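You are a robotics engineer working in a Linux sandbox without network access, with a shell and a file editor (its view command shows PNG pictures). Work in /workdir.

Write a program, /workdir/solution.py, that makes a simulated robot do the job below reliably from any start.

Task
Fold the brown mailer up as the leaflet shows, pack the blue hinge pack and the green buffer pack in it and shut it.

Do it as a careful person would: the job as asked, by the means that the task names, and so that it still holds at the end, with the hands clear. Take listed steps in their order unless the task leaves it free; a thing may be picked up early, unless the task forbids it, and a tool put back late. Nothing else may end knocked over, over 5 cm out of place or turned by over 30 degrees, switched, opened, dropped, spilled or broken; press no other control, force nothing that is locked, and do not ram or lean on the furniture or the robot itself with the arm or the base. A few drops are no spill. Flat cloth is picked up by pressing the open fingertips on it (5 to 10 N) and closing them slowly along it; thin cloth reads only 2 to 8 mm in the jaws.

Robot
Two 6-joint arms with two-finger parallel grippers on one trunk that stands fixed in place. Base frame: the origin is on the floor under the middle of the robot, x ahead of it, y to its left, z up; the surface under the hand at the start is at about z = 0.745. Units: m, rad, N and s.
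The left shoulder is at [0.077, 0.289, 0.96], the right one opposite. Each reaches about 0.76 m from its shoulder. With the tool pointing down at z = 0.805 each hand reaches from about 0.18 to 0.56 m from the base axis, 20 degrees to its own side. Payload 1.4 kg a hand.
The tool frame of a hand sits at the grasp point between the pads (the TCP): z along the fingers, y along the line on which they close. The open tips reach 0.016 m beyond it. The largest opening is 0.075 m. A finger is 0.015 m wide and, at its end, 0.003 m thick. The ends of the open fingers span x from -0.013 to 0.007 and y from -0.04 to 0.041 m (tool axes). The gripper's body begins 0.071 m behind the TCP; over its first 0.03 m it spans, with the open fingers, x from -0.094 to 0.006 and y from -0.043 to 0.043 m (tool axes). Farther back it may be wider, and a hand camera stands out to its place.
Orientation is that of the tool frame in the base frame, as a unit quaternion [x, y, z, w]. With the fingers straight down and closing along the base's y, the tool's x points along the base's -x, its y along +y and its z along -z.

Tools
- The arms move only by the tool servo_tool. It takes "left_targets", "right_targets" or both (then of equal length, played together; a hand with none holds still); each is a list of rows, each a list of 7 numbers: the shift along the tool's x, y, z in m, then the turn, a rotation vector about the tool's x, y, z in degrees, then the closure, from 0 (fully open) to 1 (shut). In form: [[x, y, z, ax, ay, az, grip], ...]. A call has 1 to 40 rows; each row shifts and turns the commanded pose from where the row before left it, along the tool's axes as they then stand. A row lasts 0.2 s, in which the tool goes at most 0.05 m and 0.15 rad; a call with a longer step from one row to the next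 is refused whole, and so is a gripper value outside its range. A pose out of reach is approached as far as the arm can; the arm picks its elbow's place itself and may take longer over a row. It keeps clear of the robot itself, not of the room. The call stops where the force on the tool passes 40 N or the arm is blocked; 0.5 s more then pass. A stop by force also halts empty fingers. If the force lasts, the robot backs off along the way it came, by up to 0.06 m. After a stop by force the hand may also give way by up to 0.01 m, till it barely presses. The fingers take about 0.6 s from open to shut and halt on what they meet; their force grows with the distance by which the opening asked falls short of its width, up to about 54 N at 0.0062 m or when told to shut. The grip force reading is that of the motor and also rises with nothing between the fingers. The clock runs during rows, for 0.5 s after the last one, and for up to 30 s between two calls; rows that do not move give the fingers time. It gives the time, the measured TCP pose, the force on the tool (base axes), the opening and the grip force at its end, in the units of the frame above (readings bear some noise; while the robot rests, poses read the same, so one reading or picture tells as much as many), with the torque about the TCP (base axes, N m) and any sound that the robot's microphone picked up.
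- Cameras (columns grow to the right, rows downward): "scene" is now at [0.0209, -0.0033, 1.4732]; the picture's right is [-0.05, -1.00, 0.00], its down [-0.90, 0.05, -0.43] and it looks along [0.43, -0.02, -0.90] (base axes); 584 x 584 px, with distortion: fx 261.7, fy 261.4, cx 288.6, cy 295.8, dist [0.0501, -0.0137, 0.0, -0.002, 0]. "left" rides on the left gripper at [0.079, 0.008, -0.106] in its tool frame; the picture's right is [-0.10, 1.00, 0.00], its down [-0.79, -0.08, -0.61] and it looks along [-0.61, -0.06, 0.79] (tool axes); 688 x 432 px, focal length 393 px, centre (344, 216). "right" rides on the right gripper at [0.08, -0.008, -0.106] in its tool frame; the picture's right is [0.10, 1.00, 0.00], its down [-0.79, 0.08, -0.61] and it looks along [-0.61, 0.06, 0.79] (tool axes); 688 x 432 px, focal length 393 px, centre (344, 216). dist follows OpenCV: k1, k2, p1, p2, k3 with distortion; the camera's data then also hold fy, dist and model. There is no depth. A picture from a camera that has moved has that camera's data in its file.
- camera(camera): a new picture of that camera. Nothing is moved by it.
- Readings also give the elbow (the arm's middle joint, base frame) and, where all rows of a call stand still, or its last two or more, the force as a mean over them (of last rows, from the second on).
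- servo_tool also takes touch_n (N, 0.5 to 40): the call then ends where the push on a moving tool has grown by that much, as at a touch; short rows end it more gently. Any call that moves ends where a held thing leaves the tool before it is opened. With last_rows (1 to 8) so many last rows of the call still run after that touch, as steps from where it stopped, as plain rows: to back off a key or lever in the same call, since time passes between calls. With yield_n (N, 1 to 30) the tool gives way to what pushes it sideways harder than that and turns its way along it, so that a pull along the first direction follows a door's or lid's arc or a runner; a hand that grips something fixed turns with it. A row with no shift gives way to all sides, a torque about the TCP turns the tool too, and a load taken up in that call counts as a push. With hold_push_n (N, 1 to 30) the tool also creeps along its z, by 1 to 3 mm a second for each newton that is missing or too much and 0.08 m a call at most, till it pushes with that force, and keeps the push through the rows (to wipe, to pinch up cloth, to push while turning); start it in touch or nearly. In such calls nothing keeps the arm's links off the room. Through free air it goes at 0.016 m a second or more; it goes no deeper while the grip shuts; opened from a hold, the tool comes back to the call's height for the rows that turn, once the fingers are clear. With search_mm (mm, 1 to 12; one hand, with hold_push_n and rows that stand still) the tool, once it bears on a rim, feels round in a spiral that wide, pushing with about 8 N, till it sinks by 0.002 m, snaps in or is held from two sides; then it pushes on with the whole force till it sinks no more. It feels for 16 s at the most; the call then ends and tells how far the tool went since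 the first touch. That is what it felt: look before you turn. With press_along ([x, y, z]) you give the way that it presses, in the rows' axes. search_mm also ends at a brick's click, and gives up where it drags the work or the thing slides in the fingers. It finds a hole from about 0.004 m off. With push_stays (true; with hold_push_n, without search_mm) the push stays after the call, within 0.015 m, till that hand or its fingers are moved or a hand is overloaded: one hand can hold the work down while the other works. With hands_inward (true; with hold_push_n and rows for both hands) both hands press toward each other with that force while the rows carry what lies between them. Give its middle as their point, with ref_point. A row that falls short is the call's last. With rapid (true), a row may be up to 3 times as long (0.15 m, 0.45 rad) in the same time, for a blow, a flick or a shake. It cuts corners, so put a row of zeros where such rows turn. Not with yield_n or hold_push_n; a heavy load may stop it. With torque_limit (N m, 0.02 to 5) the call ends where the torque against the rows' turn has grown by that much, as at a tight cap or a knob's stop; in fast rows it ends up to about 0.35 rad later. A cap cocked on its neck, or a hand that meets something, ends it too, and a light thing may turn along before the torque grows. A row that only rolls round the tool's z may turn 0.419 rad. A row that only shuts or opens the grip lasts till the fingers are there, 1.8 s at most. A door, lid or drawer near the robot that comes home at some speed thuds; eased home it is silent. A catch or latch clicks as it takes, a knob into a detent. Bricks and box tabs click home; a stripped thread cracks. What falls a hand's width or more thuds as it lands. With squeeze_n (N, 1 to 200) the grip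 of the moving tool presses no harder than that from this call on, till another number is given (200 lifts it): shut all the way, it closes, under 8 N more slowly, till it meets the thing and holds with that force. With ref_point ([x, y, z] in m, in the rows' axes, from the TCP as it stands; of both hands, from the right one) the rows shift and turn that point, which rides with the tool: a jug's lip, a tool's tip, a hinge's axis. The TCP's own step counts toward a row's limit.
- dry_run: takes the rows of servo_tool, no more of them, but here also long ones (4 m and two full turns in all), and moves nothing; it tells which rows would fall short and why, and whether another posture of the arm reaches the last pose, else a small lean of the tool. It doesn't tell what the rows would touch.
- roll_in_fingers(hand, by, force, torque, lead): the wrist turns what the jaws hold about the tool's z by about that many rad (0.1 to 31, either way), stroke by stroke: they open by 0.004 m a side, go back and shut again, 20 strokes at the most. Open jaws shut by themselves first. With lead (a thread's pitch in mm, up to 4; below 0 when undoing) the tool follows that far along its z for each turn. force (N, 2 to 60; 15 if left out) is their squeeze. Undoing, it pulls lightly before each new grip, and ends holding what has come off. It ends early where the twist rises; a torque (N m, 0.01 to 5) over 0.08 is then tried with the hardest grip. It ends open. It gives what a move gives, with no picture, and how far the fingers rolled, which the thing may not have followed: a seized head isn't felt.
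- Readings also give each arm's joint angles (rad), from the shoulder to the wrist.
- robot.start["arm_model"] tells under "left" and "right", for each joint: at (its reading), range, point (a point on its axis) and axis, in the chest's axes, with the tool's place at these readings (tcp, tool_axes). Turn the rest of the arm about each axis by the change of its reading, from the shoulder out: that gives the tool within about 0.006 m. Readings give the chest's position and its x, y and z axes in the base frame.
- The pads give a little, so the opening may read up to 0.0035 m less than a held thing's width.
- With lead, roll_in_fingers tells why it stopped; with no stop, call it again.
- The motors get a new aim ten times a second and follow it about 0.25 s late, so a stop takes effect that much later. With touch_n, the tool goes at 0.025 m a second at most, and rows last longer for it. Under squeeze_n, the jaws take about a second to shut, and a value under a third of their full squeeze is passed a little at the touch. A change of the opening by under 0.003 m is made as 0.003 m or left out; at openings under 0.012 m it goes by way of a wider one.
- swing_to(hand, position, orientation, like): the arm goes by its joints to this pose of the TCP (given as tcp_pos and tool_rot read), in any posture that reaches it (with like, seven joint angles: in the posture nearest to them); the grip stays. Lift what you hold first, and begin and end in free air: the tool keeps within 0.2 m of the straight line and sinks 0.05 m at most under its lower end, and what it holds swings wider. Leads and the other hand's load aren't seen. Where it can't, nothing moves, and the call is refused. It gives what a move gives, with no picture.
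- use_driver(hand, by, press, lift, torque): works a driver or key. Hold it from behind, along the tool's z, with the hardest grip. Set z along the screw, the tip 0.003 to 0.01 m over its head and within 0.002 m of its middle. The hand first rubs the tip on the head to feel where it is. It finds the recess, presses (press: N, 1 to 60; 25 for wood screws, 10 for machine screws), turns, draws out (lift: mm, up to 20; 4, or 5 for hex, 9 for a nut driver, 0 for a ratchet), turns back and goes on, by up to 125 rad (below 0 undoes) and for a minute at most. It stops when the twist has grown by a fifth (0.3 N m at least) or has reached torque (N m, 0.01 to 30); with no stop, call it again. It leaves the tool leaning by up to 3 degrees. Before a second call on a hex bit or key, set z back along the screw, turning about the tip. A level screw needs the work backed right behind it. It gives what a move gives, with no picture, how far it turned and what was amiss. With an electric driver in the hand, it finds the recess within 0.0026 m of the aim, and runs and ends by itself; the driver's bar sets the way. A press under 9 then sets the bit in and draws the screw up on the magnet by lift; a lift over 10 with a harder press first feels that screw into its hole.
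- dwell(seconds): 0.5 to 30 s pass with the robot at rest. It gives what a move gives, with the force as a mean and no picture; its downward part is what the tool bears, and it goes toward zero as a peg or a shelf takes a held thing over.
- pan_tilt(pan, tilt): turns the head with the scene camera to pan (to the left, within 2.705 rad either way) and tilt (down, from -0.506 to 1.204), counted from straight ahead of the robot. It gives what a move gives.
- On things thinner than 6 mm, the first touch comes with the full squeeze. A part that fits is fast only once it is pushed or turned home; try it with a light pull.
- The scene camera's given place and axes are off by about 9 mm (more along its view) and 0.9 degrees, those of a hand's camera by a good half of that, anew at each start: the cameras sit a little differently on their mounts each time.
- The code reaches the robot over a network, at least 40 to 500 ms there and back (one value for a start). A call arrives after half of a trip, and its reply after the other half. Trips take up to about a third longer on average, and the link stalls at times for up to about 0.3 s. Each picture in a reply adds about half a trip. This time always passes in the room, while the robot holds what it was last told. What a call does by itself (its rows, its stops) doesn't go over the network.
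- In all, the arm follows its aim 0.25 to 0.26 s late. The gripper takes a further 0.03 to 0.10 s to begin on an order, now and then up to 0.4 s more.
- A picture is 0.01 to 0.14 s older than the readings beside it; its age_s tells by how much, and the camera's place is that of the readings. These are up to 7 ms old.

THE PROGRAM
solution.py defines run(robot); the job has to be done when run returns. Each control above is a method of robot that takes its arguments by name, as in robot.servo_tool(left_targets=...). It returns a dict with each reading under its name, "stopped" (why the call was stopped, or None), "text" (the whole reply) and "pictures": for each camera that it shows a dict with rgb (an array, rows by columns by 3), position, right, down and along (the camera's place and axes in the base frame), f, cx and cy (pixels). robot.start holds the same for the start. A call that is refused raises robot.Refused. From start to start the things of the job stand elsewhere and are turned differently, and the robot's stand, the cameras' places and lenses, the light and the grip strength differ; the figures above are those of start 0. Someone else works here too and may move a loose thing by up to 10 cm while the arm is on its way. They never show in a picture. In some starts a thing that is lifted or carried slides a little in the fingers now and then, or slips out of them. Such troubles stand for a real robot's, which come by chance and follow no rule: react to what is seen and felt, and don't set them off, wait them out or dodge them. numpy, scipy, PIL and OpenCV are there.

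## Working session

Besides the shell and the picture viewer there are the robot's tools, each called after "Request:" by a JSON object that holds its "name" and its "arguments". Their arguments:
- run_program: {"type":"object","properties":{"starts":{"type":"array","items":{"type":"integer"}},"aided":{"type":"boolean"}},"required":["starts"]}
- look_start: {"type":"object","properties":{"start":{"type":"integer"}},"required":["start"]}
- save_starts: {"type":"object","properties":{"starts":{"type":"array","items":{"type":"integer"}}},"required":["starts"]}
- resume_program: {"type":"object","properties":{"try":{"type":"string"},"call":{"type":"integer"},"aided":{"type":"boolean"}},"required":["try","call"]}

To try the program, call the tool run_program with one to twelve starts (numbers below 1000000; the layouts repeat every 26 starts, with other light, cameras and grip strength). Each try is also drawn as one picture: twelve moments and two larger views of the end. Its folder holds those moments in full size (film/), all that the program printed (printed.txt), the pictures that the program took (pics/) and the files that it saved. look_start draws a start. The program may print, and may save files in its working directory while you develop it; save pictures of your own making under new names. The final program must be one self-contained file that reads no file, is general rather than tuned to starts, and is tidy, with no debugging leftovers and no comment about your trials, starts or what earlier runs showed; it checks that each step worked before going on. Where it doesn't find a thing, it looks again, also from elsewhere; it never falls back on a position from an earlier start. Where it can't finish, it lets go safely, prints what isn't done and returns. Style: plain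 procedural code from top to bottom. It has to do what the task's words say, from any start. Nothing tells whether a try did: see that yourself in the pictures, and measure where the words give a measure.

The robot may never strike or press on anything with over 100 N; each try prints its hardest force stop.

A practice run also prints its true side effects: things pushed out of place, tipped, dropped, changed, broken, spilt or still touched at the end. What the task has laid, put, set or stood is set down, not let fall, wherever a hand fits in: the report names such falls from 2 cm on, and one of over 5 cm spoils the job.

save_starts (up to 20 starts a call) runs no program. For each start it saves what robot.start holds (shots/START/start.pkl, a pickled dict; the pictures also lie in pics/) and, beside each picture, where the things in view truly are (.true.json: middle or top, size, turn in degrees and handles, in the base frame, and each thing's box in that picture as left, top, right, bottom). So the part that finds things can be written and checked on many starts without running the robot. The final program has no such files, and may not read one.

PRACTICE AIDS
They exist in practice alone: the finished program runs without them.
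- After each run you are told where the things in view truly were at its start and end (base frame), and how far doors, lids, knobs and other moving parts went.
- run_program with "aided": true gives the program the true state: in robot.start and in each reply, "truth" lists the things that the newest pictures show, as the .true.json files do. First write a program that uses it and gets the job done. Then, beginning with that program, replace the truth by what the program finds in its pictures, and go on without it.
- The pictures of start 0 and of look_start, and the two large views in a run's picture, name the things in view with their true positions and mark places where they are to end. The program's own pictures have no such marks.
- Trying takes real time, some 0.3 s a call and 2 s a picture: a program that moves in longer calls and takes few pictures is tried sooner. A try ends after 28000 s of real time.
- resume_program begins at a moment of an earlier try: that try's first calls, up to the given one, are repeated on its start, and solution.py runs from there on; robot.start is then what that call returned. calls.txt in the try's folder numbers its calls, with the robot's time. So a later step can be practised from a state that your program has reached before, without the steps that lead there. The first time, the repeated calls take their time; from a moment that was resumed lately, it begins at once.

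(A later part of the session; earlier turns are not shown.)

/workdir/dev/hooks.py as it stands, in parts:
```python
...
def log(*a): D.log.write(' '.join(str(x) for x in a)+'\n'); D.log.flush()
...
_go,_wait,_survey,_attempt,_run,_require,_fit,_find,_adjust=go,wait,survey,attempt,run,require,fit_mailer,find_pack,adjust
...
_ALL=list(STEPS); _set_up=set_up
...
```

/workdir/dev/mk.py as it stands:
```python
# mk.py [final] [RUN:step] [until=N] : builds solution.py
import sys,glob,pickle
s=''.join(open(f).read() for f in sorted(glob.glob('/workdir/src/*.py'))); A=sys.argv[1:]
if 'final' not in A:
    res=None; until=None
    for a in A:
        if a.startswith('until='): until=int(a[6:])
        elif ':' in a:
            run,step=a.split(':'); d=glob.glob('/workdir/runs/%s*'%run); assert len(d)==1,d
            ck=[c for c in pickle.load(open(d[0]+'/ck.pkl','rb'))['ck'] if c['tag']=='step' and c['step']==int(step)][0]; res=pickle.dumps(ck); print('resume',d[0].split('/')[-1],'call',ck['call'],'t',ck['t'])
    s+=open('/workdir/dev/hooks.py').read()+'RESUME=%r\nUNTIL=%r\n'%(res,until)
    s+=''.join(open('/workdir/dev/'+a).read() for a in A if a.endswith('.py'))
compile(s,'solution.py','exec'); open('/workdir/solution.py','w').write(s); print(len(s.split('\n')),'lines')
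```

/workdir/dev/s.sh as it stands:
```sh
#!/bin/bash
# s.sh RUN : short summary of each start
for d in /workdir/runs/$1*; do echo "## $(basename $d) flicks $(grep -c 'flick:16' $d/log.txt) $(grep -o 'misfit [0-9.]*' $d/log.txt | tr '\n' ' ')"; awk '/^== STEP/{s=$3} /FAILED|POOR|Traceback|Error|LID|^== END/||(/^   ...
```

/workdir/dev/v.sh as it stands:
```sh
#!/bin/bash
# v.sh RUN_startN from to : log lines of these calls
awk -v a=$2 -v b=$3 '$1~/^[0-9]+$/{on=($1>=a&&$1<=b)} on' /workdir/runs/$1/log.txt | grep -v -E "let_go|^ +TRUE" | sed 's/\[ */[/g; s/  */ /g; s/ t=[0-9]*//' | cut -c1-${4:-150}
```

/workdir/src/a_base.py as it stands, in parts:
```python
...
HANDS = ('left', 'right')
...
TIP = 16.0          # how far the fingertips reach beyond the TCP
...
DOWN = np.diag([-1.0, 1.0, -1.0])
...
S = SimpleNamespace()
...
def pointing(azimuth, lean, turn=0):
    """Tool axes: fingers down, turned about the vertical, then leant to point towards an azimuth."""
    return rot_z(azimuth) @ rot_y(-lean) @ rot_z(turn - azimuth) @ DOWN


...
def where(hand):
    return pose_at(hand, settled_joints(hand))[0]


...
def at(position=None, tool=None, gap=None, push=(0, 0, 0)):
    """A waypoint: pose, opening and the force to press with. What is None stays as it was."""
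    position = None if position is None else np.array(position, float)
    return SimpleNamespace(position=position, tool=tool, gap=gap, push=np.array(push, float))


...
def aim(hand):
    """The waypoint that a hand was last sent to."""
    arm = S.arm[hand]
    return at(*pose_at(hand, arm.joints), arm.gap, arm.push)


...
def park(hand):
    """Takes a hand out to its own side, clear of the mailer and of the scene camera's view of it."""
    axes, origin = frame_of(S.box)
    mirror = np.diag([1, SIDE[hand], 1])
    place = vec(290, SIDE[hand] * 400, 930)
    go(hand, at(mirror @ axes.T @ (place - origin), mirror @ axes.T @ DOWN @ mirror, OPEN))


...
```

```bash
cd /workdir; dev/s.sh 063
```

```text
## 063_start13 flicks 8 misfit 1.21 
  [8]   ! 330 stopped in row 20 (left hand): the held thing left the tool; the commanded pose is now the measured one ['heard: thud']
  [8] 332 FAILED the blue hinge pack is not in the jaws
  [8] 350 FAILED the blue hinge pack is not where it was
  [8] 368 FAILED the blue hinge pack is not where it was
  [8] == END t=982 box [-1 -3  0] -1 B=90 F=89 lI=90 lO=90 lT=89 lW=-2 lbe=90 lfe=90 rI=91 rO=90 rT=89 rbe=90 rfe=90
## 063_start15 flicks 4 misfit 1.15 
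  [5]   ! 188 stopped in row 13 (left hand): the held thing left the tool; the commanded pose is now the measured one []
  [8] 304 FAILED the blue hinge pack is not in the jaws
  [13] 444 LID 41 true 41.6
  [14] 468 LID 87 true 90.9
  [14] == END t=1274 box [-2 -1  0] 0 B=91 F=89 Lid=91 Tuck=89 lI=92 lO=90 lT=88 lW=90 lbe=90 lfe=90 rI=90 rO=90 rT=89 rW=89 rbe=90 rfe=90
## 063_start16 flicks 4 misfit 1.02 
  [13] 429 LID 41 true 41.1
  [14] 453 LID 89 true 90.9
  [14] == END t=1213 box [ 0 -2  0] -0 B=91 F=89 Lid=91 Tuck=89 lI=89 lO=90 lT=90 lW=92 lbe=90 lfe=90 rI=94 rO=90 rT=86 rW=92 rbe=90 rfe=90
## 063_start17 flicks 5 misfit 1.08 
  [13] 421 LID 41 true 41.0
  [14] 445 LID 89 true 90.8
  [14] == END t=1186 box [ 0 -1  0] -0 B=91 F=89 Lid=91 Tuck=89 lI=90 lO=90 lT=89 lW=93 lbe=90 lfe=90 rI=92 rO=90 rT=88 rW=92 rbe=90 rfe=90
## 063_start18 flicks 4 misfit 1.19 
  [13] 422 LID 37 true 40.4
  [14] 446 LID 91 true 90.9
  [14] == END t=1234 box [ 0 -2  0] 0 B=91 F=89 Lid=91 Tuck=89 lI=89 lO=90 lT=90 lW=93 lbe=90 lfe=90 rI=91 rO=90 rT=88 rW=94 rbe=90 rfe=90
## 063_start19 flicks 3 misfit 0.96 
  [6]   ! 252 stopped in row 4 (left hand): the held thing left the tool; the commanded pose is now the measured one []
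  [13] 441 LID 43 true 43.5
  [14] 465 LID 89 true 90.9
  [14] == END t=1168 box [ 0 -1  0] -0 B=91 F=89 Lid=91 Tuck=89 lI=90 lO=90 lT=90 lW=93 lbe=90 lfe=63 rI=93 rO=90 rT=86 rW=90 rbe=90 rfe=90
## 063_start20 flicks 4 misfit 1.00 
  [9] 323 FAILED the green buffer pack is not in the tray
  [9] 339 FAILED the green buffer pack is not where it was
  [13] 460 LID 47 true 45.1
  [14] 485 LID 87 true 90.9
  [14] == END t=1290 box [1 2 0] 0 B=91 F=89 Lid=91 Tuck=89 lI=93 lO=90 lT=86 lW=95 lbe=90 lfe=90 rI=90 rO=90 rT=89 rW=89 rbe=90 rfe=90
## 063_start21 flicks 4 misfit 0.94 
  [13] 430 LID 41 true 40.9
  [14] 454 LID 87 true 90.9
  [14] == END t=1297 box [-1  0  0] -1 B=91 F=89 Lid=91 Tuck=89 lI=90 lO=90 lT=90 lW=92 lbe=90 lfe=90 rI=93 rO=90 rT=86 rW=95 rbe=90 rfe=90
## 063_start22 flicks 4 misfit 1.22 
  [12]   ! 410 stopped in row 5 (right hand): the held thing left the tool; the commanded pose is now the measured one []
  [13] 440 LID 43 true 42.1
  [14] 464 LID 89 true 90.9
  [14] == END t=1207 box [0 0 0] -0 B=91 F=89 Lid=91 Tuck=89 lI=93 lO=90 lT=86 lW=93 lbe=90 lfe=90 rI=89 rO=90 rT=91 rW=89 rbe=90 rfe=90
## 063_start23 flicks 4 misfit 1.09 
  [13] 430 LID 41 true 40.9
  [14] 454 LID 87 true 90.9
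  [14] == END t=1322 box [1 0 0] -1 B=91 F=89 Lid=91 Tuck=89 lI=91 lO=90 lT=88 lW=91 lbe=90 lfe=90 rI=89 rO=90 rT=91 rW=91 rbe=90 rfe=90
## 063_start24 flicks 10 misfit 1.52 
  [1] 84 FAILED the back ear is not in the jaws
  [1]   ! 134 stopped in row 21 (right hand): the held thing left the tool; the commanded pose is now the measured one []
  [1] 136 FAILED the back ear has slipped out of the jaws
  [1]   POOR FIT q=0.08 miss=1855 extra=699
  [3]   ! 229 stopped in row 18 (left hand): the force on the tool passed its limit at 40 N (the readings are from after the stop); the commanded pose is now the measured one [
  [13]   ! 520 stopped in row 5 (left hand): the arm was blocked (hand on something outside); the commanded pose is now the measured one []
  [13]   ! 522 stopped in row 7 (left hand): the arm was blocked (hand on something outside); the commanded pose is now the measured one []
  [13]   ! 524 stopped in row 7 (left hand): the arm was blocked (hand on something outside); the commanded pose is now the measured one []
  [13] == END t=1432 box [ 0 -3  0] -0 B=91 F=90 Lid=1 Tuck=75 lI=90 lO=90 lT=89 lW=87 lbe=90 lfe=90 rI=95 rO=90 rT=84 rW=76 rbe=90 rfe=90
## 063_start25 flicks 5 misfit 1.01 
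  [13] 445 LID 39 true 40.8
  [14] 469 LID 91 true 90.9
  [14] == END t=1177 box [ 0 -2  0] 0 B=91 F=89 Lid=91 Tuck=89 lI=90 lO=90 lT=89 lW=91 lbe=90 lfe=90 rI=93 rO=90 rT=87 rW=93 rbe=90 rfe=90
```

```bash
cd /workdir; dev/v.sh 063_start13 326 376 170; echo; dev/v.sh 063_start15 296 326 170
```

```text
326 PACK blue hinge pack left [490. 434.5 175. ] true (array([488.7, 432.5, 753.3]), 175, 0)
327 l take_pack:2 [77 430 36] e [1 -2 -1] 0 F [-1 1 0] op 75 | box [-1 -2 0] 0 
328 l take_pack:3 [75 431 6] e [0 -2 -1] 1 F [0 0 1] op 75 | box [-1 -2 0] 0 
329 l take_pack:4 [75 431 5] e [-1 -1 -2] 1 F [-1 -1 1] op 54 | box [-1 -2 0] 0 
 ! 330 stopped in row 20 (left hand): the held thing left the tool; the commanded pose is now the measured one ['heard: thud']
332 l pack:19 [3 37 104] e [-1 1 -1] 0 F [0 1 0] op 0 | box [1 -6 0] -1 
332 FAILED the blue hinge pack is not in the jaws
343 SURVEY pack:5 at 420 -3 -1.1 moved 2 -4 q=0.85 miss=8 extra=0 F=88 B=89 Lid=1 
346 SURVEY search_pack:2 at 420 -3 -0.9 moved 0 -0 q=0.87 miss=1 extra=0 F=88 B=90 Lid=1 
346 PACK blue hinge pack scene [443.2 174.1 176.3] true (array([441.5, 173.3, 753.3]), 179, 0)
349 l look_closely:6 [20 173 103] e [30 -6 18] 8 F [2 3 8] op 74 | box [-1 -4 12] -1 TILT 10 
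350 PACK blue hinge pack left None true (array([441.5, 173.3, 753.3]), 179, 0)
350 FAILED the blue hinge pack is not where it was
361 SURVEY pack:5 at 424 -4 -3.8 moved 4 -1 q=0.92 miss=1 extra=0 F=88 B=89 Lid=1 
364 SURVEY search_pack:2 at 424 -4 -3.8 moved 0 -0 q=0.91 miss=5 extra=0 F=88 B=89 Lid=1 
364 PACK blue hinge pack scene [443.1 173.2 178.4] true (array([441.5, 173.3, 753.3]), 179, 0)
367 l look_closely:6 [4 173 104] e [27 -4 19] 7 F [1 3 7] op 74 | box [-1 -3 8] -1 TILT 6 lW=-3
368 PACK blue hinge pack left None true (array([441.5, 173.3, 753.3]), 179, 0)
368 FAILED the blue hinge pack is not where it was
 PLACED [5.3 178.3 9. ] 2.343797682851595 0
== END box [-1 -3 0] -1 B=90 F=89 lI=90 lO=90 lT=89 lW=-2 lbe=90 lfe=90 rI=91 rO=90 rT=89 rbe=90 rfe=90

297 SURVEY search_pack:2 at 418 1 -0.6 moved 0 -0 q=0.82 miss=0 extra=3 F=88 B=89 Lid=1 
297 PACK blue hinge pack scene [431.3 336.2 -19.4] true (array([431. , 339.5, 753.7]), 162, 0)
300 l look_closely:6 [-19 346 85] e [-1 2 0] 1 F [0 -1 0] op 75 | box [-1 0 0] 0 
301 PACK blue hinge pack left [430.9 342.7 161.1] true (array([431. , 339.5, 753.7]), 162, 0)
302 l take_pack:2 [9 343 37] e [-1 1 0] 1 F [1 0 1] op 75 | box [-1 0 0] 0 
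303 l take_pack:3 [9 343 8] e [-1 1 1] 1 F [0 -1 1] op 75 | box [-1 0 0] 0 
304 l take_pack:4 [7 344 6] e [-3 2 -1] 0 F [-1 -1 1] op 0 | box [-1 0 0] 0 
304 FAILED the blue hinge pack is not in the jaws
315 SURVEY pack:5 at 417 1 -0.5 moved -0 0 q=0.82 miss=0 extra=1 F=88 B=89 Lid=1 
318 SURVEY search_pack:2 at 417 1 -0.6 moved 0 -0 q=0.84 miss=0 extra=0 F=88 B=89 Lid=1 
318 PACK blue hinge pack scene [350.7 295.9 -22.6] true (array([350.4, 297.8, 753.7]), 157, 0)
321 l look_closely:6 [-98 309 85] e [0 4 0] 1 F [0 0 1] op 75 | box [-1 0 0] 0 
322 PACK blue hinge pack left [350.4 302.4 156.6] true (array([350.4, 297.8, 753.7]), 157, 0)
323 l take_pack:2 [-72 303 36] e [-2 2 -1] 1 F [0 0 1] op 75 | box [-1 0 0] 0 
324 l take_pack:3 [-73 303 6] e [-3 2 -1] 1 F [0 -1 0] op 75 | box [-1 0 0] 0 
325 l take_pack:4 [-74 302 5] e [-4 2 -2] 1 F [-1 -1 0] op 54 | box [-1 0 0] 0 
326 l pack:19 [-2 40 98] e [-6 4 -7] 2 F [-2 2 -2] op 54 | box [-1 0 0] 0 
```

```bash
cd /workdir; dev/v.sh 063_start20 300 366 170; grep -h PLACED runs/063*/log.txt | cut -c1-50
```

```text
302 SURVEY pack:26 at 417 -0 -1.1 moved 1 -2 q=0.92 miss=493 extra=0 F=88 B=89 Lid=1 
 PLACED [7. 38.6 12. ] 0.445414083083017 0
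== STEP 9 pack green buffer pack -38 call 302
305 SURVEY pack:5 at 417 -0 -1.0 moved 0 -0 q=0.90 miss=498 extra=0 F=88 B=89 Lid=1 
308 SURVEY search_pack:2 at 417 -0 -1.1 moved 0 0 q=0.89 miss=488 extra=0 F=88 B=89 Lid=1 
308 PACK green buffer pack scene [506.8 -380.5 183.4] true (array([505.4, -381.4, 752.5]), 3, 0)
311 r look_closely:6 [64 383 82] e [-2 2 -3] 1 F [2 -1 1] op 75 | box [0 0 0] 0 
312 PACK green buffer pack right [503.4 -384. 183. ] true (array([505.4, -381.4, 752.5]), 3, 0)
313 r take_pack:2 [90 384 34] e [-3 2 -3] 0 F [0 0 2] op 75 | box [0 0 0] 0 
314 r take_pack:3 [89 385 4] e [-4 3 -3] 0 F [0 0 1] op 75 | box [0 0 0] 0 
315 r take_pack:4 [90 384 4] e [-4 2 -3] 0 F [0 0 1] op 49 | box [0 0 0] 0 
316 r pack:19 [2 42 102] e [-2 4 -3] 1 F [-2 -2 0] op 49 | box [-25 94 0] 5 
317 r pack:22 [26 20 72] e [20 -15 37] 7 F [-2 -2 12] op 49 | box [-11 108 0] 9 Lid=-2
318 r pack:23 [43 5 69] e [37 -30 60] 12 F [-5 -4 19] op 49 | box [3 122 0] 9 
319 r pack:24 [46 5 68] e [40 -29 59] 12 F [-5 -4 19] op 59 | box [5 126 0] 10 
320 r pack:25 [-13 38 129] e [0 4 0] 0 F [0 -1 -1] op 59 | box [-7 119 0] 4 
322 r park:5 [-122 406 184] e [-3 4 -1] 1 F [0 1 0] op 74 | box [-7 119 0] 4 
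323 SURVEY pack:26 at 413 117 3.4 moved -5 117 q=0.89 miss=531 extra=0 F=88 B=89 Lid=1 
323 FAILED the green buffer pack is not in the tray
328 l park:5 [-109 291 185] e [-4 1 -1] 0 F [-1 0 -1] op 73 | box [0 2 0] -0 
329 r park:5 [-156 512 184] e [-3 3 -2] 1 F [-1 -1 -1] op 74 | box [0 2 0] -0 
330 l park:5 [-109 291 185] e [-4 1 -1] 0 F [0 0 -1] op 73 | box [0 2 0] -0 
331 r park:5 [-156 512 184] e [-3 3 -2] 1 F [-1 1 0] op 74 | box [0 2 0] -0 
332 SURVEY pack:5 at 412 116 3.5 moved -0 -0 q=0.89 miss=523 extra=0 F=88 B=89 Lid=1 
333 l park:5 [-109 292 185] e [-4 1 -1] 0 F [0 0 0] op 73 | box [1 2 0] -0 
334 r park:5 [-156 511 184] e [-3 3 -2] 1 F [-1 0 -1] op 74 | box [1 2 0] -0 
335 SURVEY search_pack:2 at 413 117 3.3 moved 1 0 q=0.88 miss=525 extra=1 F=88 B=89 Lid=1 
335 PACK green buffer pack scene [446.4 -41.7 -3.1] true (array([444. , -40.8, 752.5]), 173, 180)
336 l park:5 [-110 291 185] e [-4 1 -1] 0 F [-1 0 0] op 73 | box [0 2 0] 0 
337 r park:5 [-155 512 184] e [-3 3 -2] 1 F [-1 0 0] op 74 | box [0 2 0] 0 
338 r look_closely:6 [20 155 104] e [25 -2 19] 7 F [2 -1 8] op 74 | box [1 2 10] 0 TILT 9 Lid=-6 rW=-2
339 PACK green buffer pack right None true (array([444. , -40.8, 752.5]), 173, 180)
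339 FAILED the green buffer pack is not where it was
344 l park:5 [-110 291 185] e [-4 1 -1] 1 F [-1 0 0] op 73 | box [2 3 15] 0 TILT 12 
350 SURVEY pack:5 at 425 112 9.8 moved 12 -4 q=0.88 miss=487 extra=4 F=88 B=88 Lid=1 
353 SURVEY search_pack:2 at 425 113 9.7 moved 0 0 q=0.86 miss=493 extra=17 F=88 B=88 Lid=1 
353 PACK green buffer pack scene [447. -40.5 -2.7] true (array([444. , -40.8, 752.5]), 173, 180)
356 r look_closely:6 [-37 151 83] e [-3 3 -2] 1 F [-3 -1 1] op 74 | box [1 1 0] -0 
357 PACK green buffer pack right [444.8 -39.7 173. ] true (array([444. , -40.8, 752.5]), 173, 180)
358 r take_pack:2 [-5 157 41] e [1 4 4] 1 F [0 -2 4] op 74 | box [1 3 0] -0 
359 r take_pack:3 [0 158 15] e [6 5 8] 2 F [1 -2 4] op 74 | box [4 17 0] -0 
360 r take_pack:4 [-9 157 4] e [-2 3 -3] 1 F [1 0 0] op 49 | box [4 18 0] -0 
361 r pack:19 [-1 41 101] e [-5 3 -4] 1 F [-2 -3 0] op 49 | box [4 18 0] -0 
362 r pack:22 [3 38 30] e [-7 3 -5] 1 F [-2 -1 0] op 49 | box [4 18 0] -0 
363 r pack:23 [7 33 9] e [-2 -2 0] 1 F [0 1 1] op 49 | box [3 15 0] -0 
364 r pack:24 [6 33 9] e [-3 -2 0] 1 F [-1 0 2] op 59 | box [3 11 0] 1 
365 r pack:25 [-12 37 127] e [-3 2 -2] 0 F [0 0 0] op 59 | box [2 10 0] 1 
   PLACED [  5.3 178.3   9. ] 2.343797682851595 0
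   PLACED [11.1 36.3 12. ] 179.06569695634266 0
   PLACED [  7.8 -39.8  11. ] 0.1428741896448853 0
   PLACED [ 5.9 37.  12. ] -0.24726430631673324 0
   PLACED [  8.8 -38.3  11. ] -0.12747862996583365
   PLACED [ 5.  35.4 12. ] -0.8098012304979488 0
   PLACED [ -3.  -47.4  11. ] -3.255161285604803 0
   PLACED [ 5.9 36.  12. ] 0.4730162634729469 0
   PLACED [  6.  -39.1  11. ] 0.41773540552623933 
   PLACED [ 4.6 32.3 12. ] 179.87061144451846 0
   PLACED [ 13.8 -38.4  11. ] 0.8459034330028946 0
   PLACED [ 7.  38.6 12. ] 0.445414083083017 0
   PLACED [  3.4 -47.7  11. ] 180.55741042227186 1
   PLACED [ 4.2 35.6 12. ] 179.84761666632687 0
   PLACED [  4.  -36.4  11. ] -0.14202968200534138
   PLACED [ 0.  34.1 12. ] -0.9287604115239989 0
   PLACED [  6.  -40.1  11. ] 0.22297350183104475 
   PLACED [ 6.8 33.9 12. ] -0.5587452035438688 0
   PLACED [  6.5 -39.1  11. ] 0.3565464040676042 0
   PLACED [13.9 38.8 12. ] -0.28187630398775776 0
   PLACED [ -3.6 -32.9  11. ] -3.308137506191716 0
   PLACED [ 2.3 36.8 12. ] 179.60691504173394 0
   PLACED [ 10.7 -39.1  11. ] 0.5401927451807773 0
```

```bash
cd /workdir; grep ADJUST runs/063_start24/log.txt | cut -c1-600; dev/v.sh 063_start24 48 142 150 | grep -v -E "flick:(11|12|20)"
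```

```text
ADJUST 19 misfit 1.52 {'x': np.float64(375.0), 'y': np.float64(141.4), 'z': np.float64(744.7), 'yaw': np.float64(3.5)} (array([375., 125., 746.]), 0.0, 0) ('left', array([-3.7, -0.4,  0.5,  2.3, -1.4, -0.2,  0.3, -0.3,  0. , -0.5,  0.1, -0. ,  1.1,  1.9, -1.9,  0.1,  0. , -0.3])) ('right', array([ 4.2,  0.5, -1.3, -4.5,  3. , -2.4,  0.3, -0.2,  0.1, -0.7, -0.4, -0. ,  1.4,  4.4, -4.1,  0.2, -0. , -0.1]))
50 SURVEY raise_end_walls:2 at 375 142 3.4 moved 0 0 q=0.96 miss=10 extra=0 
51 l bear_on:2 [20 30 13] e [0 0 -1] 0 F [0 -1 1] op 0 | box [0 0 0] 0 
52 l bear_on:3 [19 33 2] e [-1 3 -1] 1 F [1 0 16] op 0 | box [0 0 0] 0 
55 r flick:14 [89 129 3] e [-6 24 -11] 5 F [3 -3 4] op 75 | box [0 0 0] 0 
57 r flick:16 [94 115 51] e [-1 20 -6] 4 F [-2 -4 2] op 75 | box [0 0 0] 0 rbe=35
59 r flick:21 [104 69 82] e [9 -6 18] 4 F [-1 0 1] op 75 | box [0 0 0] 0 rbe=15
60 wait 2 | box [0 0 0] 0 
61 r flick:23 [95 154 89] e [0 0 1] 0 F [1 0 -1] op 75 | box [0 0 0] 0 
62 r bend_up_back_ear:6 [110 136 24] e [1 -1 2] 0 F [-2 0 0] op 28 | box [0 0 0] 0 rbe=12
63 r bend_up_back_ear:7 [110 135 24] e [1 -2 1] 0 F [-2 0 1] op 0 | box [0 0 0] 0 
64 r bend_up_back_ear:9 [109 180 88] e [0 -1 -2] 0 F [2 1 -1] op 28 | box [0 0 0] 0 
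67 r flick:14 [98 120 14] e [3 15 0] 3 F [3 -1 7] op 75 | box [0 0 0] 0 
69 r flick:16 [85 109 37] e [-10 14 -19] 4 F [-1 -3 0] op 75 | box [0 0 0] 0 rbe=46
71 r flick:21 [102 75 80] e [7 0 17] 2 F [-1 -3 1] op 75 | box [0 0 0] 0 rbe=77
72 wait 2 | box [0 0 0] 0 rbe=84
73 r flick:23 [97 152 97] e [2 -3 9] 1 F [-4 -1 -2] op 75 | box [0 0 0] 0 rbe=43
74 r bend_up_back_ear:6 [106 135 24] e [-3 -2 2] 0 F [-2 0 0] op 28 | box [0 0 0] 0 
75 r bend_up_back_ear:7 [106 136 21] e [-2 -1 -1] 1 F [-3 -3 0] op 2 | box [0 0 0] 0 rbe=33
76 l lift_off:3 [17 42 133] e [0 1 1] 0 F [-1 0 0] op 0 | box [0 1 1] 0 
78 r bend_up_back_ear:13 [51 137 19] e [-2 0 -3] 1 F [2 0 -1] op 2 | box [-54 1 1] 0 
79 r bend_up_back_ear:15 [106 179 50] e [-2 -1 0] 0 F [2 0 -2] op 28 | box [1 1 0] 0 
82 SURVEY raise_end_walls:5 at 322 139 3.4 moved 2 1 q=0.78 miss=0 extra=0 rbe=33 
83 r raise_back_wall:3 [113 135 27] e [2 -2 5] 1 F [-2 -1 1] op 28 | box [-1 0 0] 0 
84 r raise_back_wall:4 [111 136 24] e [0 -1 2] 0 F [0 0 0] op 0 | box [-1 0 0] 0 
84 FAILED the back ear is not in the jaws
92 r park:5 [-70 533 183] e [-7 -3 -3] 1 F [-1 1 -1] op 75 | box [-1 0 0] 0 
94 r park:5 [-69 534 184] e [-5 -2 -1] 1 F [0 0 -1] op 75 | box [-1 0 0] 0 
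95 SURVEY raise_end_walls:2 at 321 140 3.0 moved -1 0 q=0.78 miss=1 extra=1 rbe=33 
96 l bear_on:2 [18 30 14] e [-2 0 0] 1 F [0 0 1] op 0 | box [0 0 0] 0 
97 l bear_on:3 [17 32 2] e [-3 2 -1] 1 F [0 0 15] op 0 | box [-1 0 0] 0 
100 r flick:14 [92 130 10] e [-3 25 -2] 5 F [-3 -5 5] op 75 | box [-1 0 0] 0 
102 r flick:16 [92 98 52] e [-3 3 -2] 1 F [-3 -2 -1] op 75 | box [-1 0 0] 0 rbe=57
107 r flick:14 [94 127 11] e [-1 22 -2] 4 F [-2 -3 3] op 75 | box [-1 0 0] 0 
109 r flick:16 [92 97 53] e [-3 2 -3] 1 F [-1 -1 -1] op 75 | box [-1 0 0] 0 rbe=59
114 r flick:14 [93 127 11] e [-2 22 -2] 5 F [-2 -4 4] op 75 | box [-1 0 0] 0 
116 r flick:16 [90 96 51] e [-5 1 -5] 1 F [0 0 -1] op 75 | box [-1 0 0] 0 rbe=59
119 r flick:21 [95 75 65] e [0 0 1] 0 F [-3 -3 0] op 75 | box [-1 0 0] 0 
120 wait 2 | box [-1 0 0] 0 
121 r flick:23 [96 153 90] e [1 -2 3] 0 F [0 1 0] op 75 | box [-1 0 0] 0 rbe=38
122 r bend_up_back_ear:6 [107 137 23] e [-1 0 1] 0 F [-3 0 1] op 28 | box [-1 0 0] 0 
123 r bend_up_back_ear:7 [108 139 20] e [-1 2 -2] 1 F [-1 -1 2] op 2 | box [0 0 0] 0 rbe=33
124 l lift_off:3 [18 43 134] e [1 1 1] 0 F [0 -1 0] op 0 | box [0 1 1] 0 
126 r bend_up_back_ear:13 [107 138 20] e [-1 1 -2] 1 F [1 0 0] op 2 | box [0 2 0] 0 
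127 r bend_up_back_ear:15 [105 180 48] e [-3 0 -2] 1 F [1 -1 -1] op 28 | box [1 2 0] 0 
130 SURVEY raise_end_walls:5 at 321 141 3.0 moved 1 2 q=0.78 miss=0 extra=0 rbe=33 
131 r raise_back_wall:3 [117 135 34] e [6 -2 11] 2 F [0 -1 1] op 28 | box [0 0 0] 0 
132 r raise_back_wall:4 [102 139 10] e [-9 2 -12] 3 F [1 0 -1] op 2 | box [-7 3 0] 0 
 ! 134 stopped in row 21 (right hand): the held thing left the tool; the commanded pose is now the measured one []
136 r raise_back_wall:8 [133 142 34] e [-1 0 -1] 0 F [1 -1 1] op 0 | box [-52 24 16] 4 TILT 13 B=13 rbe=7
136 FAILED the back ear has slipped out of the jaws
```

```bash
cd /workdir; dev/v.sh 063_start24 220 240 150; echo ...; dev/v.sh 063_start24 488 545 150
```

```text
221 SURVEY fold_ears:1 at 408 188 -0.9 moved -0 0 q=0.91 miss=1 extra=0 F=79 B=75 Lid=1 rbe=8 
222 r bear_on:2 [0 42 13] e [0 0 -1] 0 F [0 -1 0] op 52 | box [0 0 0] 0 
223 r bear_on:3 [1 44 6] e [1 2 3] 1 F [-2 -1 16] op 52 | box [0 0 0] 0 
224 l push_in_ear:3 [-88 162 15] e [0 5 0] 1 F [2 4 0] op 0 | box [0 0 0] 0 lfe=1
225 l push_in_ear:5 [-34 81 30] e [3 5 -1] 1 F [1 0 -1] op 0 | box [0 0 0] 0 F=76 lfe=122
226 wait 3 | box [0 0 0] 0 
227 l push_in_ear:8 [-34 180 72] e [-1 1 0] 0 F [-1 -1 0] op 0 | box [0 0 0] 0 lfe=69
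228 l push_in_ear:9 [-33 199 133] e [0 1 1] 0 F [0 -1 -1] op 0 | box [0 0 0] 0 
 ! 229 stopped in row 18 (left hand): the force on the tool passed its limit at 40 N (the readings are from after the stop); the commanded pose is now
231 l push_in_ear:3 [103 167 0] e [14 9 -14] 5 F [4 2 -3] op 0 | box [0 0 0] 0 
232 l push_in_ear:5 [32 79 32] e [-7 3 0] 2 F [1 2 0] op 0 | box [0 0 0] 0 B=74 lbe=127
233 wait 3 | box [0 0 0] 0 
234 l push_in_ear:8 [31 181 77] e [-4 3 3] 1 F [-2 -2 1] op 0 | box [0 0 0] 0 lbe=72
235 l push_in_ear:9 [37 204 132] e [2 6 -1] 2 F [3 1 0] op 0 | box [0 0 0] 0 
236 l park:5 [-124 212 191] e [-3 3 6] 1 F [2 0 1] op 75 | box [0 0 0] 0 
237 r lift_off:3 [0 55 132] e [-3 2 -3] 1 F [-2 -1 -1] op 52 | box [0 0 0] 0 
238 r park:5 [-110 591 194] e [-1 1 9] 1 F [-1 1 -1] op 73 | box [0 0 0] 0 
239 l park:5 [-125 212 191] e [-3 3 6] 1 F [1 1 0] op 75 | box [0 0 0] 0 
240 r park:5 [-111 592 194] e [-2 2 9] 1 F [-1 1 0] op 73 | box [0 0 0] 0 
...
488 r park:5 [-161 368 196] e [2 2 11] 2 F [1 0 0] op 75 | box [-1 -1 0] 0 
489 SURVEY fold_wing:3 at 425 -23 4.3 moved 0 0 q=0.85 miss=999 extra=2 F=88 B=90 Lid=1 Tuck=76 lW=86 
490 l steady:4 [-36 110 85] e [-6 4 -1] 1 F [0 0 0] op 4 | box [-1 -1 0] 0 
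491 l steady:5 [-38 112 69] e [-8 6 -2] 2 F [0 1 9] op 4 | box [-1 -1 0] 0 
492 l steady:7 [-46 116 61] e [-16 10 -10] 4 F [4 -2 22] op 5 | box [-1 -1 1] 0 
493 r fold_wing:6 [65 132 147] e [-1 3 5] 2 F [0 0 0] op 46 | box [-1 -1 1] 0 
494 r fold_wing:7 [65 131 147] e [-2 2 5] 1 F [0 -1 0] op 2 | box [-1 -1 1] 0 
495 r fold_wing:8 [33 103 145] e [-2 1 3] 1 F [-2 -3 2] op 2 | box [-1 0 1] 0 rW=81
496 wait 8 | box [-1 0 1] 0 
497 r fold_wing:10 [43 120 145] e [-1 0 3] 1 F [-4 0 0] op 2 | box [-1 0 1] 0 rW=44
498 r fold_wing:11 [43 120 145] e [-1 0 3] 1 F [-1 0 1] op 30 | box [-1 0 1] 0 
499 r fold_wing:12 [0 181 149] e [1 3 7] 2 F [1 1 0] op 30 | box [-1 0 1] 0 
500 r fold_wing:14 [78 137 129] e [1 2 1] 2 F [0 0 0] op 39 | box [-1 0 1] 0 
501 r fold_wing:15 [57 91 132] e [1 9 4] 2 F [2 -2 0] op 39 | box [0 1 2] 1 rW=104
502 r fold_wing:16 [69 75 136] e [9 12 8] 3 F [-1 -2 1] op 17 | box [6 6 5] 4 Lid=2 rW=129
503 wait 10 | box [6 7 5] 5 
504 r fold_wing:18 [57 109 131] e [0 4 3] 2 F [-2 1 0] op 47 | box [5 7 1] 4 rW=77
505 r fold_wing:19 [54 187 152] e [-3 2 4] 1 F [-2 1 1] op 47 | box [5 7 1] 4 
506 r park:5 [-161 368 194] e [2 1 9] 2 F [-1 1 -1] op 73 | box [5 7 0] 4 
507 l lift_off:3 [-53 171 123] e [-3 2 4] 1 F [0 0 -1] op 4 | box [5 7 0] 4 
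509 l park:5 [-104 434 188] e [-2 3 3] 1 F [-2 -1 -1] op 75 | box [5 7 0] 4 
510 r park:5 [-161 367 194] e [2 1 9] 1 F [0 0 0] op 73 | box [5 7 0] 4 
511 SURVEY fold_wing:22 at 430 -13 9.0 moved 5 10 q=0.78 miss=1021 extra=49 F=88 B=91 Lid=1 Tuck=76 lW=86 rW=88 
== STEP 13 tip_lid right call 511
512 l park:5 [-75 432 188] e [-1 3 3] 1 F [-1 -1 0] op 75 | box [-1 -3 0] -1 
513 r park:5 [-197 363 194] e [2 2 8] 1 F [-1 1 0] op 73 | box [-1 -3 0] -1 
514 SURVEY tip_lid:2 at 430 -13 9.3 moved -0 -0 q=0.78 miss=1018 extra=51 F=88 B=91 Lid=1 Tuck=76 lW=86 rW=88 
515 l steady:4 [10 109 86] e [-5 3 0] 1 F [0 0 1] op 5 | box [-1 -3 0] -1 
516 l steady:5 [-18 133 40] e [-33 27 -31] 10 F [2 1 -1] op 5 | box [-1 -3 0] -1 
517 l steady:10 [-22 154 133] e [-4 2 3] 1 F [-1 0 0] op 5 | box [-1 -3 0] -1 
518 l steady:4 [8 107 85] e [-7 5 -1] 2 F [0 0 1] op 5 | box [-1 -3 0] -1 
519 l steady:5 [7 107 71] e [-8 5 0] 2 F [1 0 8] op 5 | box [-1 -3 0] -1 
 ! 520 stopped in row 5 (left hand): the arm was blocked (hand on something outside); the commanded pose is now the measured one []
 ! 522 stopped in row 7 (left hand): the arm was blocked (hand on something outside); the commanded pose is now the measured one []
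 ! 524 stopped in row 7 (left hand): the arm was blocked (hand on something outside); the commanded pose is now the measured one []
532 l park:5 [-77 433 191] e [-6 3 6] 4 F [0 -1 0] op 75 | box [1 -10 0] -1 
534 l park:5 [-78 433 191] e [-6 3 6] 4 F [0 -1 0] op 75 | box [1 -10 0] -1 
536 SURVEY tip_lid:2 at 432 -20 9.0 moved 2 -7 q=0.81 miss=1009 extra=48 F=88 B=92 Lid=1 Tuck=76 lW=86 rW=88 
537 l steady:4 [3 114 71] e [-12 8 -15] 4 F [0 -1 -1] op 5 | box [0 -2 0] -1 
538 l steady:5 [-27 140 28] e [-42 34 -43] 13 F [0 -1 1] op 5 | box [0 -2 0] -1 
539 l steady:10 [-35 166 109] e [-8 6 -9] 4 F [-1 -1 -1] op 5 | box [0 -2 0] -1 
540 l steady:4 [2 112 70] e [-13 10 -16] 5 F [0 0 0] op 5 | box [0 -2 0] -1 
541 l steady:5 [-27 136 28] e [-42 34 -43] 13 F [1 -1 1] op 5 | box [0 -2 0] -1 
542 l steady:10 [-35 162 112] e [-8 7 -6] 4 F [-1 0 -1] op 5 | box [0 -2 0] -1 
543 l steady:4 [3 118 71] e [-12 8 -15] 4 F [1 0 2] op 5 | box [0 -2 0] -1 
544 l steady:5 [-27 144 27] e [-42 34 -44] 13 F [0 0 2] op 5 | box [0 -2 0] -1 
545 l steady:10 [-35 170 110] e [-8 7 -7] 4 F [-1 0 -1] op 5 | box [0 -2 0] -1 
```

```bash
cd /workdir; cat > dev/x3.py <<'EOF'
def tip_lid(hand):
    def tour(tag):
        for h in HANDS:
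            out=[]
            for p,R in (((0,300,150),DOWN),((-50,250,200),pointing(-90,30)),((-100,350,120),pointing(0,25))):
                _go(h,at(p,R)); out.append(np.round(where(h)-aim(h).position,1))
            log(tag,h,*out)
    tour('before')
    for h in HANDS:
        park(h); a=S.arm[h]; p,R=a.command
        log('park err',where(h)-aim(h).position, 'cmd',p-TIP*R[:,2],'read',np.array(S.reply[h+'_tcp_pos'])*1e3)
        S.reply=S.robot.swing_to(hand=h,position=((p-TIP*R[:,2])/1000).tolist(),orientation=Rotation.from_matrix(R).as_quat().tolist(),like=list(S.reply[h+'_joint angles']))
        log(S.reply['text'][:300].replace('\n',' | '),S.reply['time_s'],where(h)-aim(h).position,'read',np.array(S.reply[h+'_tcp_pos'])*1e3)
    tour('after')
    raise KeyboardInterrupt
_ALL[13]=(_ALL[13][0],tip_lid,*_ALL[13][2:])
EOF
python3 dev/mk.py 063_start24:13 x3.py; for s in 15 19 22 16; do echo $s; grep "park:5" runs/063_start$s/log.txt | tail -4 | cut -c1-90; done
```

```text
resume 063_start24 call 511 t 1323.1
1583 lines
15
438 t=1170 l park:5 [-114  404  189] e [1 3 4] 1 F [ 2 -1  0] op 74  | box [-2  0  0] -0 
439 t=1171 l park:5 [-114  404  189] e [1 3 4] 1 F [0 0 1] op 74  | box [-2  0  0] -0 
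462 t=1261 l park:5 [-114  403  189] e [1 2 3] 1 F [ 0  0 -2] op 75  | box [-1  0  0] 1 
463 t=1262 l park:5 [-114  403  189] e [1 2 3] 1 F [-1 -1 -2] op 75  | box [-1  0  0] 1 
19
180 t=483 l park:5 [-114  364  190] e [-1 -1  4] 0 F [2 1 2] op 75  | box [3 6 0] 1 rT=74
200 t=517 l park:5 [-115  364  189] e [-2 -1  4] 0 F [0 0 0] op 75  | box [-5 -2  0] -0 
207 t=532 l park:5 [-107  368  189] e [-2 -1  4] 1 F [0 1 0] op 75  | box [0 1 0] -1 
210 t=538 l park:5 [-108  368  189] e [-2 -1  4] 1 F [0 0 0] op 75  | box [0 0 0] -1 
22
441 t=1121 l park:5 [-111  409  194] e [-6  3  8] 3 F [ 0  1 -1] op 75  | box [0 1 0] 0 
458 t=1196 l park:5 [-110  410  191] e [-4  3  5] 4 F [ 0  0 -1] op 75  | box [0 1 0] 0 
459 t=1197 l park:5 [-110  410  191] e [-4  3  5] 4 F [-1  0  0] op 75  | box [0 1 0] 0 
464 t=1207 l park:5 [-111  408  193] e [-5  2  7] 3 F [ 0  0 -1] op 75  | box [0 0 0] -0 
16
424 t=1113 l park:5 [-121  400  189] e [ 0 -3  3] 0 F [0 0 0] op 75  | box [ 0 -1  0] -1 
429 t=1124 l park:5 [-126  399  188] e [-2 -4  2] 0 F [ 1  0 -1] op 75  | box [-1  0  0] -
430 t=1125 l park:5 [-126  399  188] e [-2 -4  2] 0 F [ 0  1 -1] op 75  | box [-1  0  0] -
453 t=1213 l park:5 [-124  399  188] e [-2 -4  3] 0 F [0 0 0] op 75  | box [ 0 -2  0] -0 
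```

Request:
{"name": "resume_program", "arguments": {"try": "063_start24", "call": 511, "aided": true}}

```text
start 24: the program did not end by itself; ended at 1363 s after 16 calls; force stops 1, the hardest at 40 N; side effects: none; picture: runs/064_start24/film.png
truly, at the start (base frame, m): brown mailer middle [0.375, 0.125, 0.746], turned -90.0 degrees; blue hinge pack middle [0.383, 0.48, 0.755], turned -74.0 degrees; brown mailer inside top [0.379, 0.125, 0.748], turned -90.0 degrees; green buffer pack middle [0.447, -0.239, 0.754], turned -84.0 degrees; brown mailer left front ear middle [0.276, 0.26, 0.746], turned to -0.0 degrees (shut 90.0, open 0.0); brown mailer left outer wall middle [0.375, 0.267, 0.746], turned to 0.0 degrees (shut 90.0, open 0.0); brown mailer left wall top middle [0.375, 0.305, 0.746], turned to 0.0 degrees (shut 90.0, open 0.0); brown mailer left inner wall middle [0.375, 0.342, 0.746], turned to 0.0 degrees (shut 90.0, open 0.0); brown mailer front wall middle [0.275, 0.125, 0.746], turned to 0.0 degrees (shut 90.0, open 0.0); brown mailer left back ear middle [0.474, 0.26, 0.746], turned to 0.0 degrees (shut 90.0, open 0.0); brown mailer back wall middle [0.476, 0.125, 0.746], turned to -0.0 degrees (shut 90.0, open 0.0); brown mailer right front ear middle [0.276, -0.01, 0.746], turned to -0.0 degrees (shut 90.0, open 0.0); brown mailer left lid wing middle [0.576, 0.248, 0.746], turned to 0.0 degrees (shut 90.0, open 0.0); brown mailer right outer wall middle [0.375, -0.017, 0.746], turned to 0.0 degrees (shut 90.0, open 0.0); brown mailer lid middle [0.574, 0.125, 0.746], turned to 0.0 degrees (shut 90.0, open 0.0); brown mailer right back ear middle [0.474, -0.01, 0.746], turned to 0.0 degrees (shut 90.0,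 open 0.0)
truly, at the end (base frame, m): brown mailer middle [0.42, -0.035, 0.746], turned -85.0 degrees; blue hinge pack middle [0.431, 0.007, 0.758], turned -85.0 degrees; brown mailer inside top [0.424, -0.035, 0.748], turned -85.0 degrees; green buffer pack middle [0.419, -0.066, 0.757], turned -89.0 degrees; brown mailer right front ear middle [0.394, -0.143, 0.779], turned to 89.6 degrees (shut 90.0, open 0.0); brown mailer right wall top middle [0.43, -0.14, 0.815], turned to 83.9 degrees (shut 90.0, open 0.0); brown mailer left front ear middle [0.374, 0.066, 0.779], turned to 89.6 degrees (shut 90.0, open 0.0); brown mailer left wall top middle [0.41, 0.07, 0.815], turned to 89.4 degrees (shut 90.0, open 0.0); brown mailer right outer wall middle [0.431, -0.143, 0.781], turned to 89.6 degrees (shut 90.0, open 0.0); brown mailer right lid wing middle [0.468, -0.134, 0.88], turned to 76.5 degrees (shut 90.0, open 0.0); brown mailer right inner wall middle [0.43, -0.136, 0.782], turned to 95.4 degrees (shut 90.0, open 0.0); brown mailer left outer wall middle [0.41, 0.073, 0.781], turned to 89.6 degrees (shut 90.0, open 0.0); brown mailer left inner wall middle [0.411, 0.066, 0.781], turned to 90.0 degrees (shut 90.0, open 0.0); brown mailer left lid wing middle [0.448, 0.066, 0.88], turned to 87.2 degrees (shut 90.0, open 0.0); brown mailer right back ear middle [0.466, -0.136, 0.779], turned to 89.6 degrees (shut 90.0, open 0.0); brown mailer left back ear middle [0.446, 0.073, 0.779], turned to 89.6 degrees (shut 90.0, open 0.0)
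truly, parts that move: brown mailer left front ear turns from 90 (shut) to 0 (open) degrees: -0 at the start, -5.9 to 152.7 on the way, 89.6 at the end; brown mailer left outer wall turns from 90 (shut) to 0 (open) degrees: 0 at the start, -0.2 to 90.4 on the way, 89.6 at the end; brown mailer left wall top turns from 90 (shut) to 0 (open) degrees: 0 at the start, 0 to 95.5 on the way, 89.4 at the end; brown mailer left inner wall turns from 90 (shut) to 0 (open) degrees: 0 at the start, 0 to 107.9 on the way, 90 at the end; brown mailer front wall turns from 90 (shut) to 0 (open) degrees: 0 at the start, 0 to 138.7 on the way, 89.5 at the end; brown mailer left back ear turns from 90 (shut) to 0 (open) degrees: 0 at the start, -1 to 149.4 on the way, 89.6 at the end; brown mailer back wall turns from 90 (shut) to 0 (open) degrees: -0 at the start, -0 to 142.1 on the way, 90.8 at the end; brown mailer right front ear turns from 90 (shut) to 0 (open) degrees: -0 at the start, -5.9 to 118.2 on the way, 89.6 at the end
Traceback (most recent call last):
  File "solution.py", line 1559, in run
    try: _run(Proxy(robot)); log('== END t=%.0f'%S.reply['time_s'],_state(True))
         ~~~~^^^^^^^^^^^^^^
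  File "solution.py", line 1470, in run
    trouble = attempt(*step)
  File "solution.py", line 1547, in attempt
    D.step=[i for i,s in enumerate(_ALL) if s[1:]==(step,*a)][0]; log('== STEP',D.step,step.__name__,*a,'call',D.calls,'t=%.0f'%S.reply['time_s']); checkpoint('step'); r=_attempt(step,*a)
                                                                                                                                                                          ~~~~~~~~^^^^^^^^^
  File "solution.py", line 1457, in attempt
    return step(*arguments)
  File "solution.py", line 1581, in tip_lid
    raise KeyboardInterrupt
KeyboardInterrupt
```

```bash
cd /workdir; cut -c1-420 runs/064*/log.txt | head -20
```

```text
== STEP 13 tip_lid right call 511 t=1323
before left [-0.9  3.3 -0.3] [-1.2  2.5  2.6] [-2.   2.6  6.6]
before right [-1.2  1.6  6.4] [0.5 0.3 5.5] [-0.6  3.1 10.4]
518 t=1343 l park:5 [-77 432 189] e [-3  3  3] 1 F [-1  0  0] op 75  | box [-1 -3  0] -1 B=91 F=90 Lid=2 Tuck=75 lI=90 lO=90 lT=89 lW=87 lbe=90 lfe=90 rI=95 rO=90 rT=84 rW=76 rbe=90 rfe=90
park err [-2.8  2.7  3.4] cmd [306.  393.7 946.1] read [303.  393.7 950.1]
time_s: 1343.5 | left_tcp_pos: [0.3065, 0.3941, 0.9484] | left_tool_rot: [0.035, 0.999, 0.021, 0.013] | left_ft_force: [1.2, 0.3, 1.0] | left_moment: [0.03, 0.0, 0.03] | left_opening: 0.0749 | left_finger_force: 0.0 | left_joint angles: [-0.284, 0.094, 0.0, 1.848, 1.161, 1.604, -0.354] | left_elbow: [0.1029, 0.3129 1343.5 [0.7 2.4 2. ] read [306.5 394.1 948.4]
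520 t=1346 r park:5 [-197  362  193] e [1 1 7] 1 F [-2  0 -1] op 73  | box [-1 -3  0] -1 
park err [1.3 0.7 7.5] cmd [ 262.3 -397.6  948.3] read [ 263.6 -396.4  955.8]
time_s: 1346.7 | left_tcp_pos: [0.3063, 0.394, 0.9482] | left_tool_rot: [0.035, 0.999, 0.021, 0.012] | left_ft_force: [-0.2, 1.1, 0.2] | left_moment: [-0.01, 0.03, -0.01] | left_opening: 0.0749 | left_finger_force: 0.1 | left_joint angles: [-0.284, 0.094, 0.0, 1.85, 1.161, 1.604, -0.354] | left_elbow: [0.1029, 0.31 1346.7 [0.5 2.1 2.5] read [ 263.3 -397.3  950.7]
after left [ 2.3 -0.6  0.4] [ 1.3 -0.5  1.3] [ 0.7 -0.1  1.6]
after right [-1.9  0.2 -0.1] [ 0.3 -0.6  1.1] [-0.4  0.   1. ]
Traceback (most recent call last):
  File "solution.py", line 1559, in run
    try: _run(Proxy(robot)); log('== END t=%.0f'%S.reply['time_s'],_state(True))
         ~~~~^^^^^^^^^^^^^^
  File "solution.py", line 1470, in run
    trouble = attempt(*step)
  File "solution.py", line 1547, in attempt
    D.step=[i for i,s in enumerate(_ALL) if s[1:]==(step,*a)][0]; log('== STEP',D.step,step.__name__,*a,'call',D.calls,'t=%.0f'%S.reply['time_s']); checkpoint('step'); r=_attempt(step,*a)
                                                                                                                                                                          ~~~~~~~~^^^^^^^^^
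```

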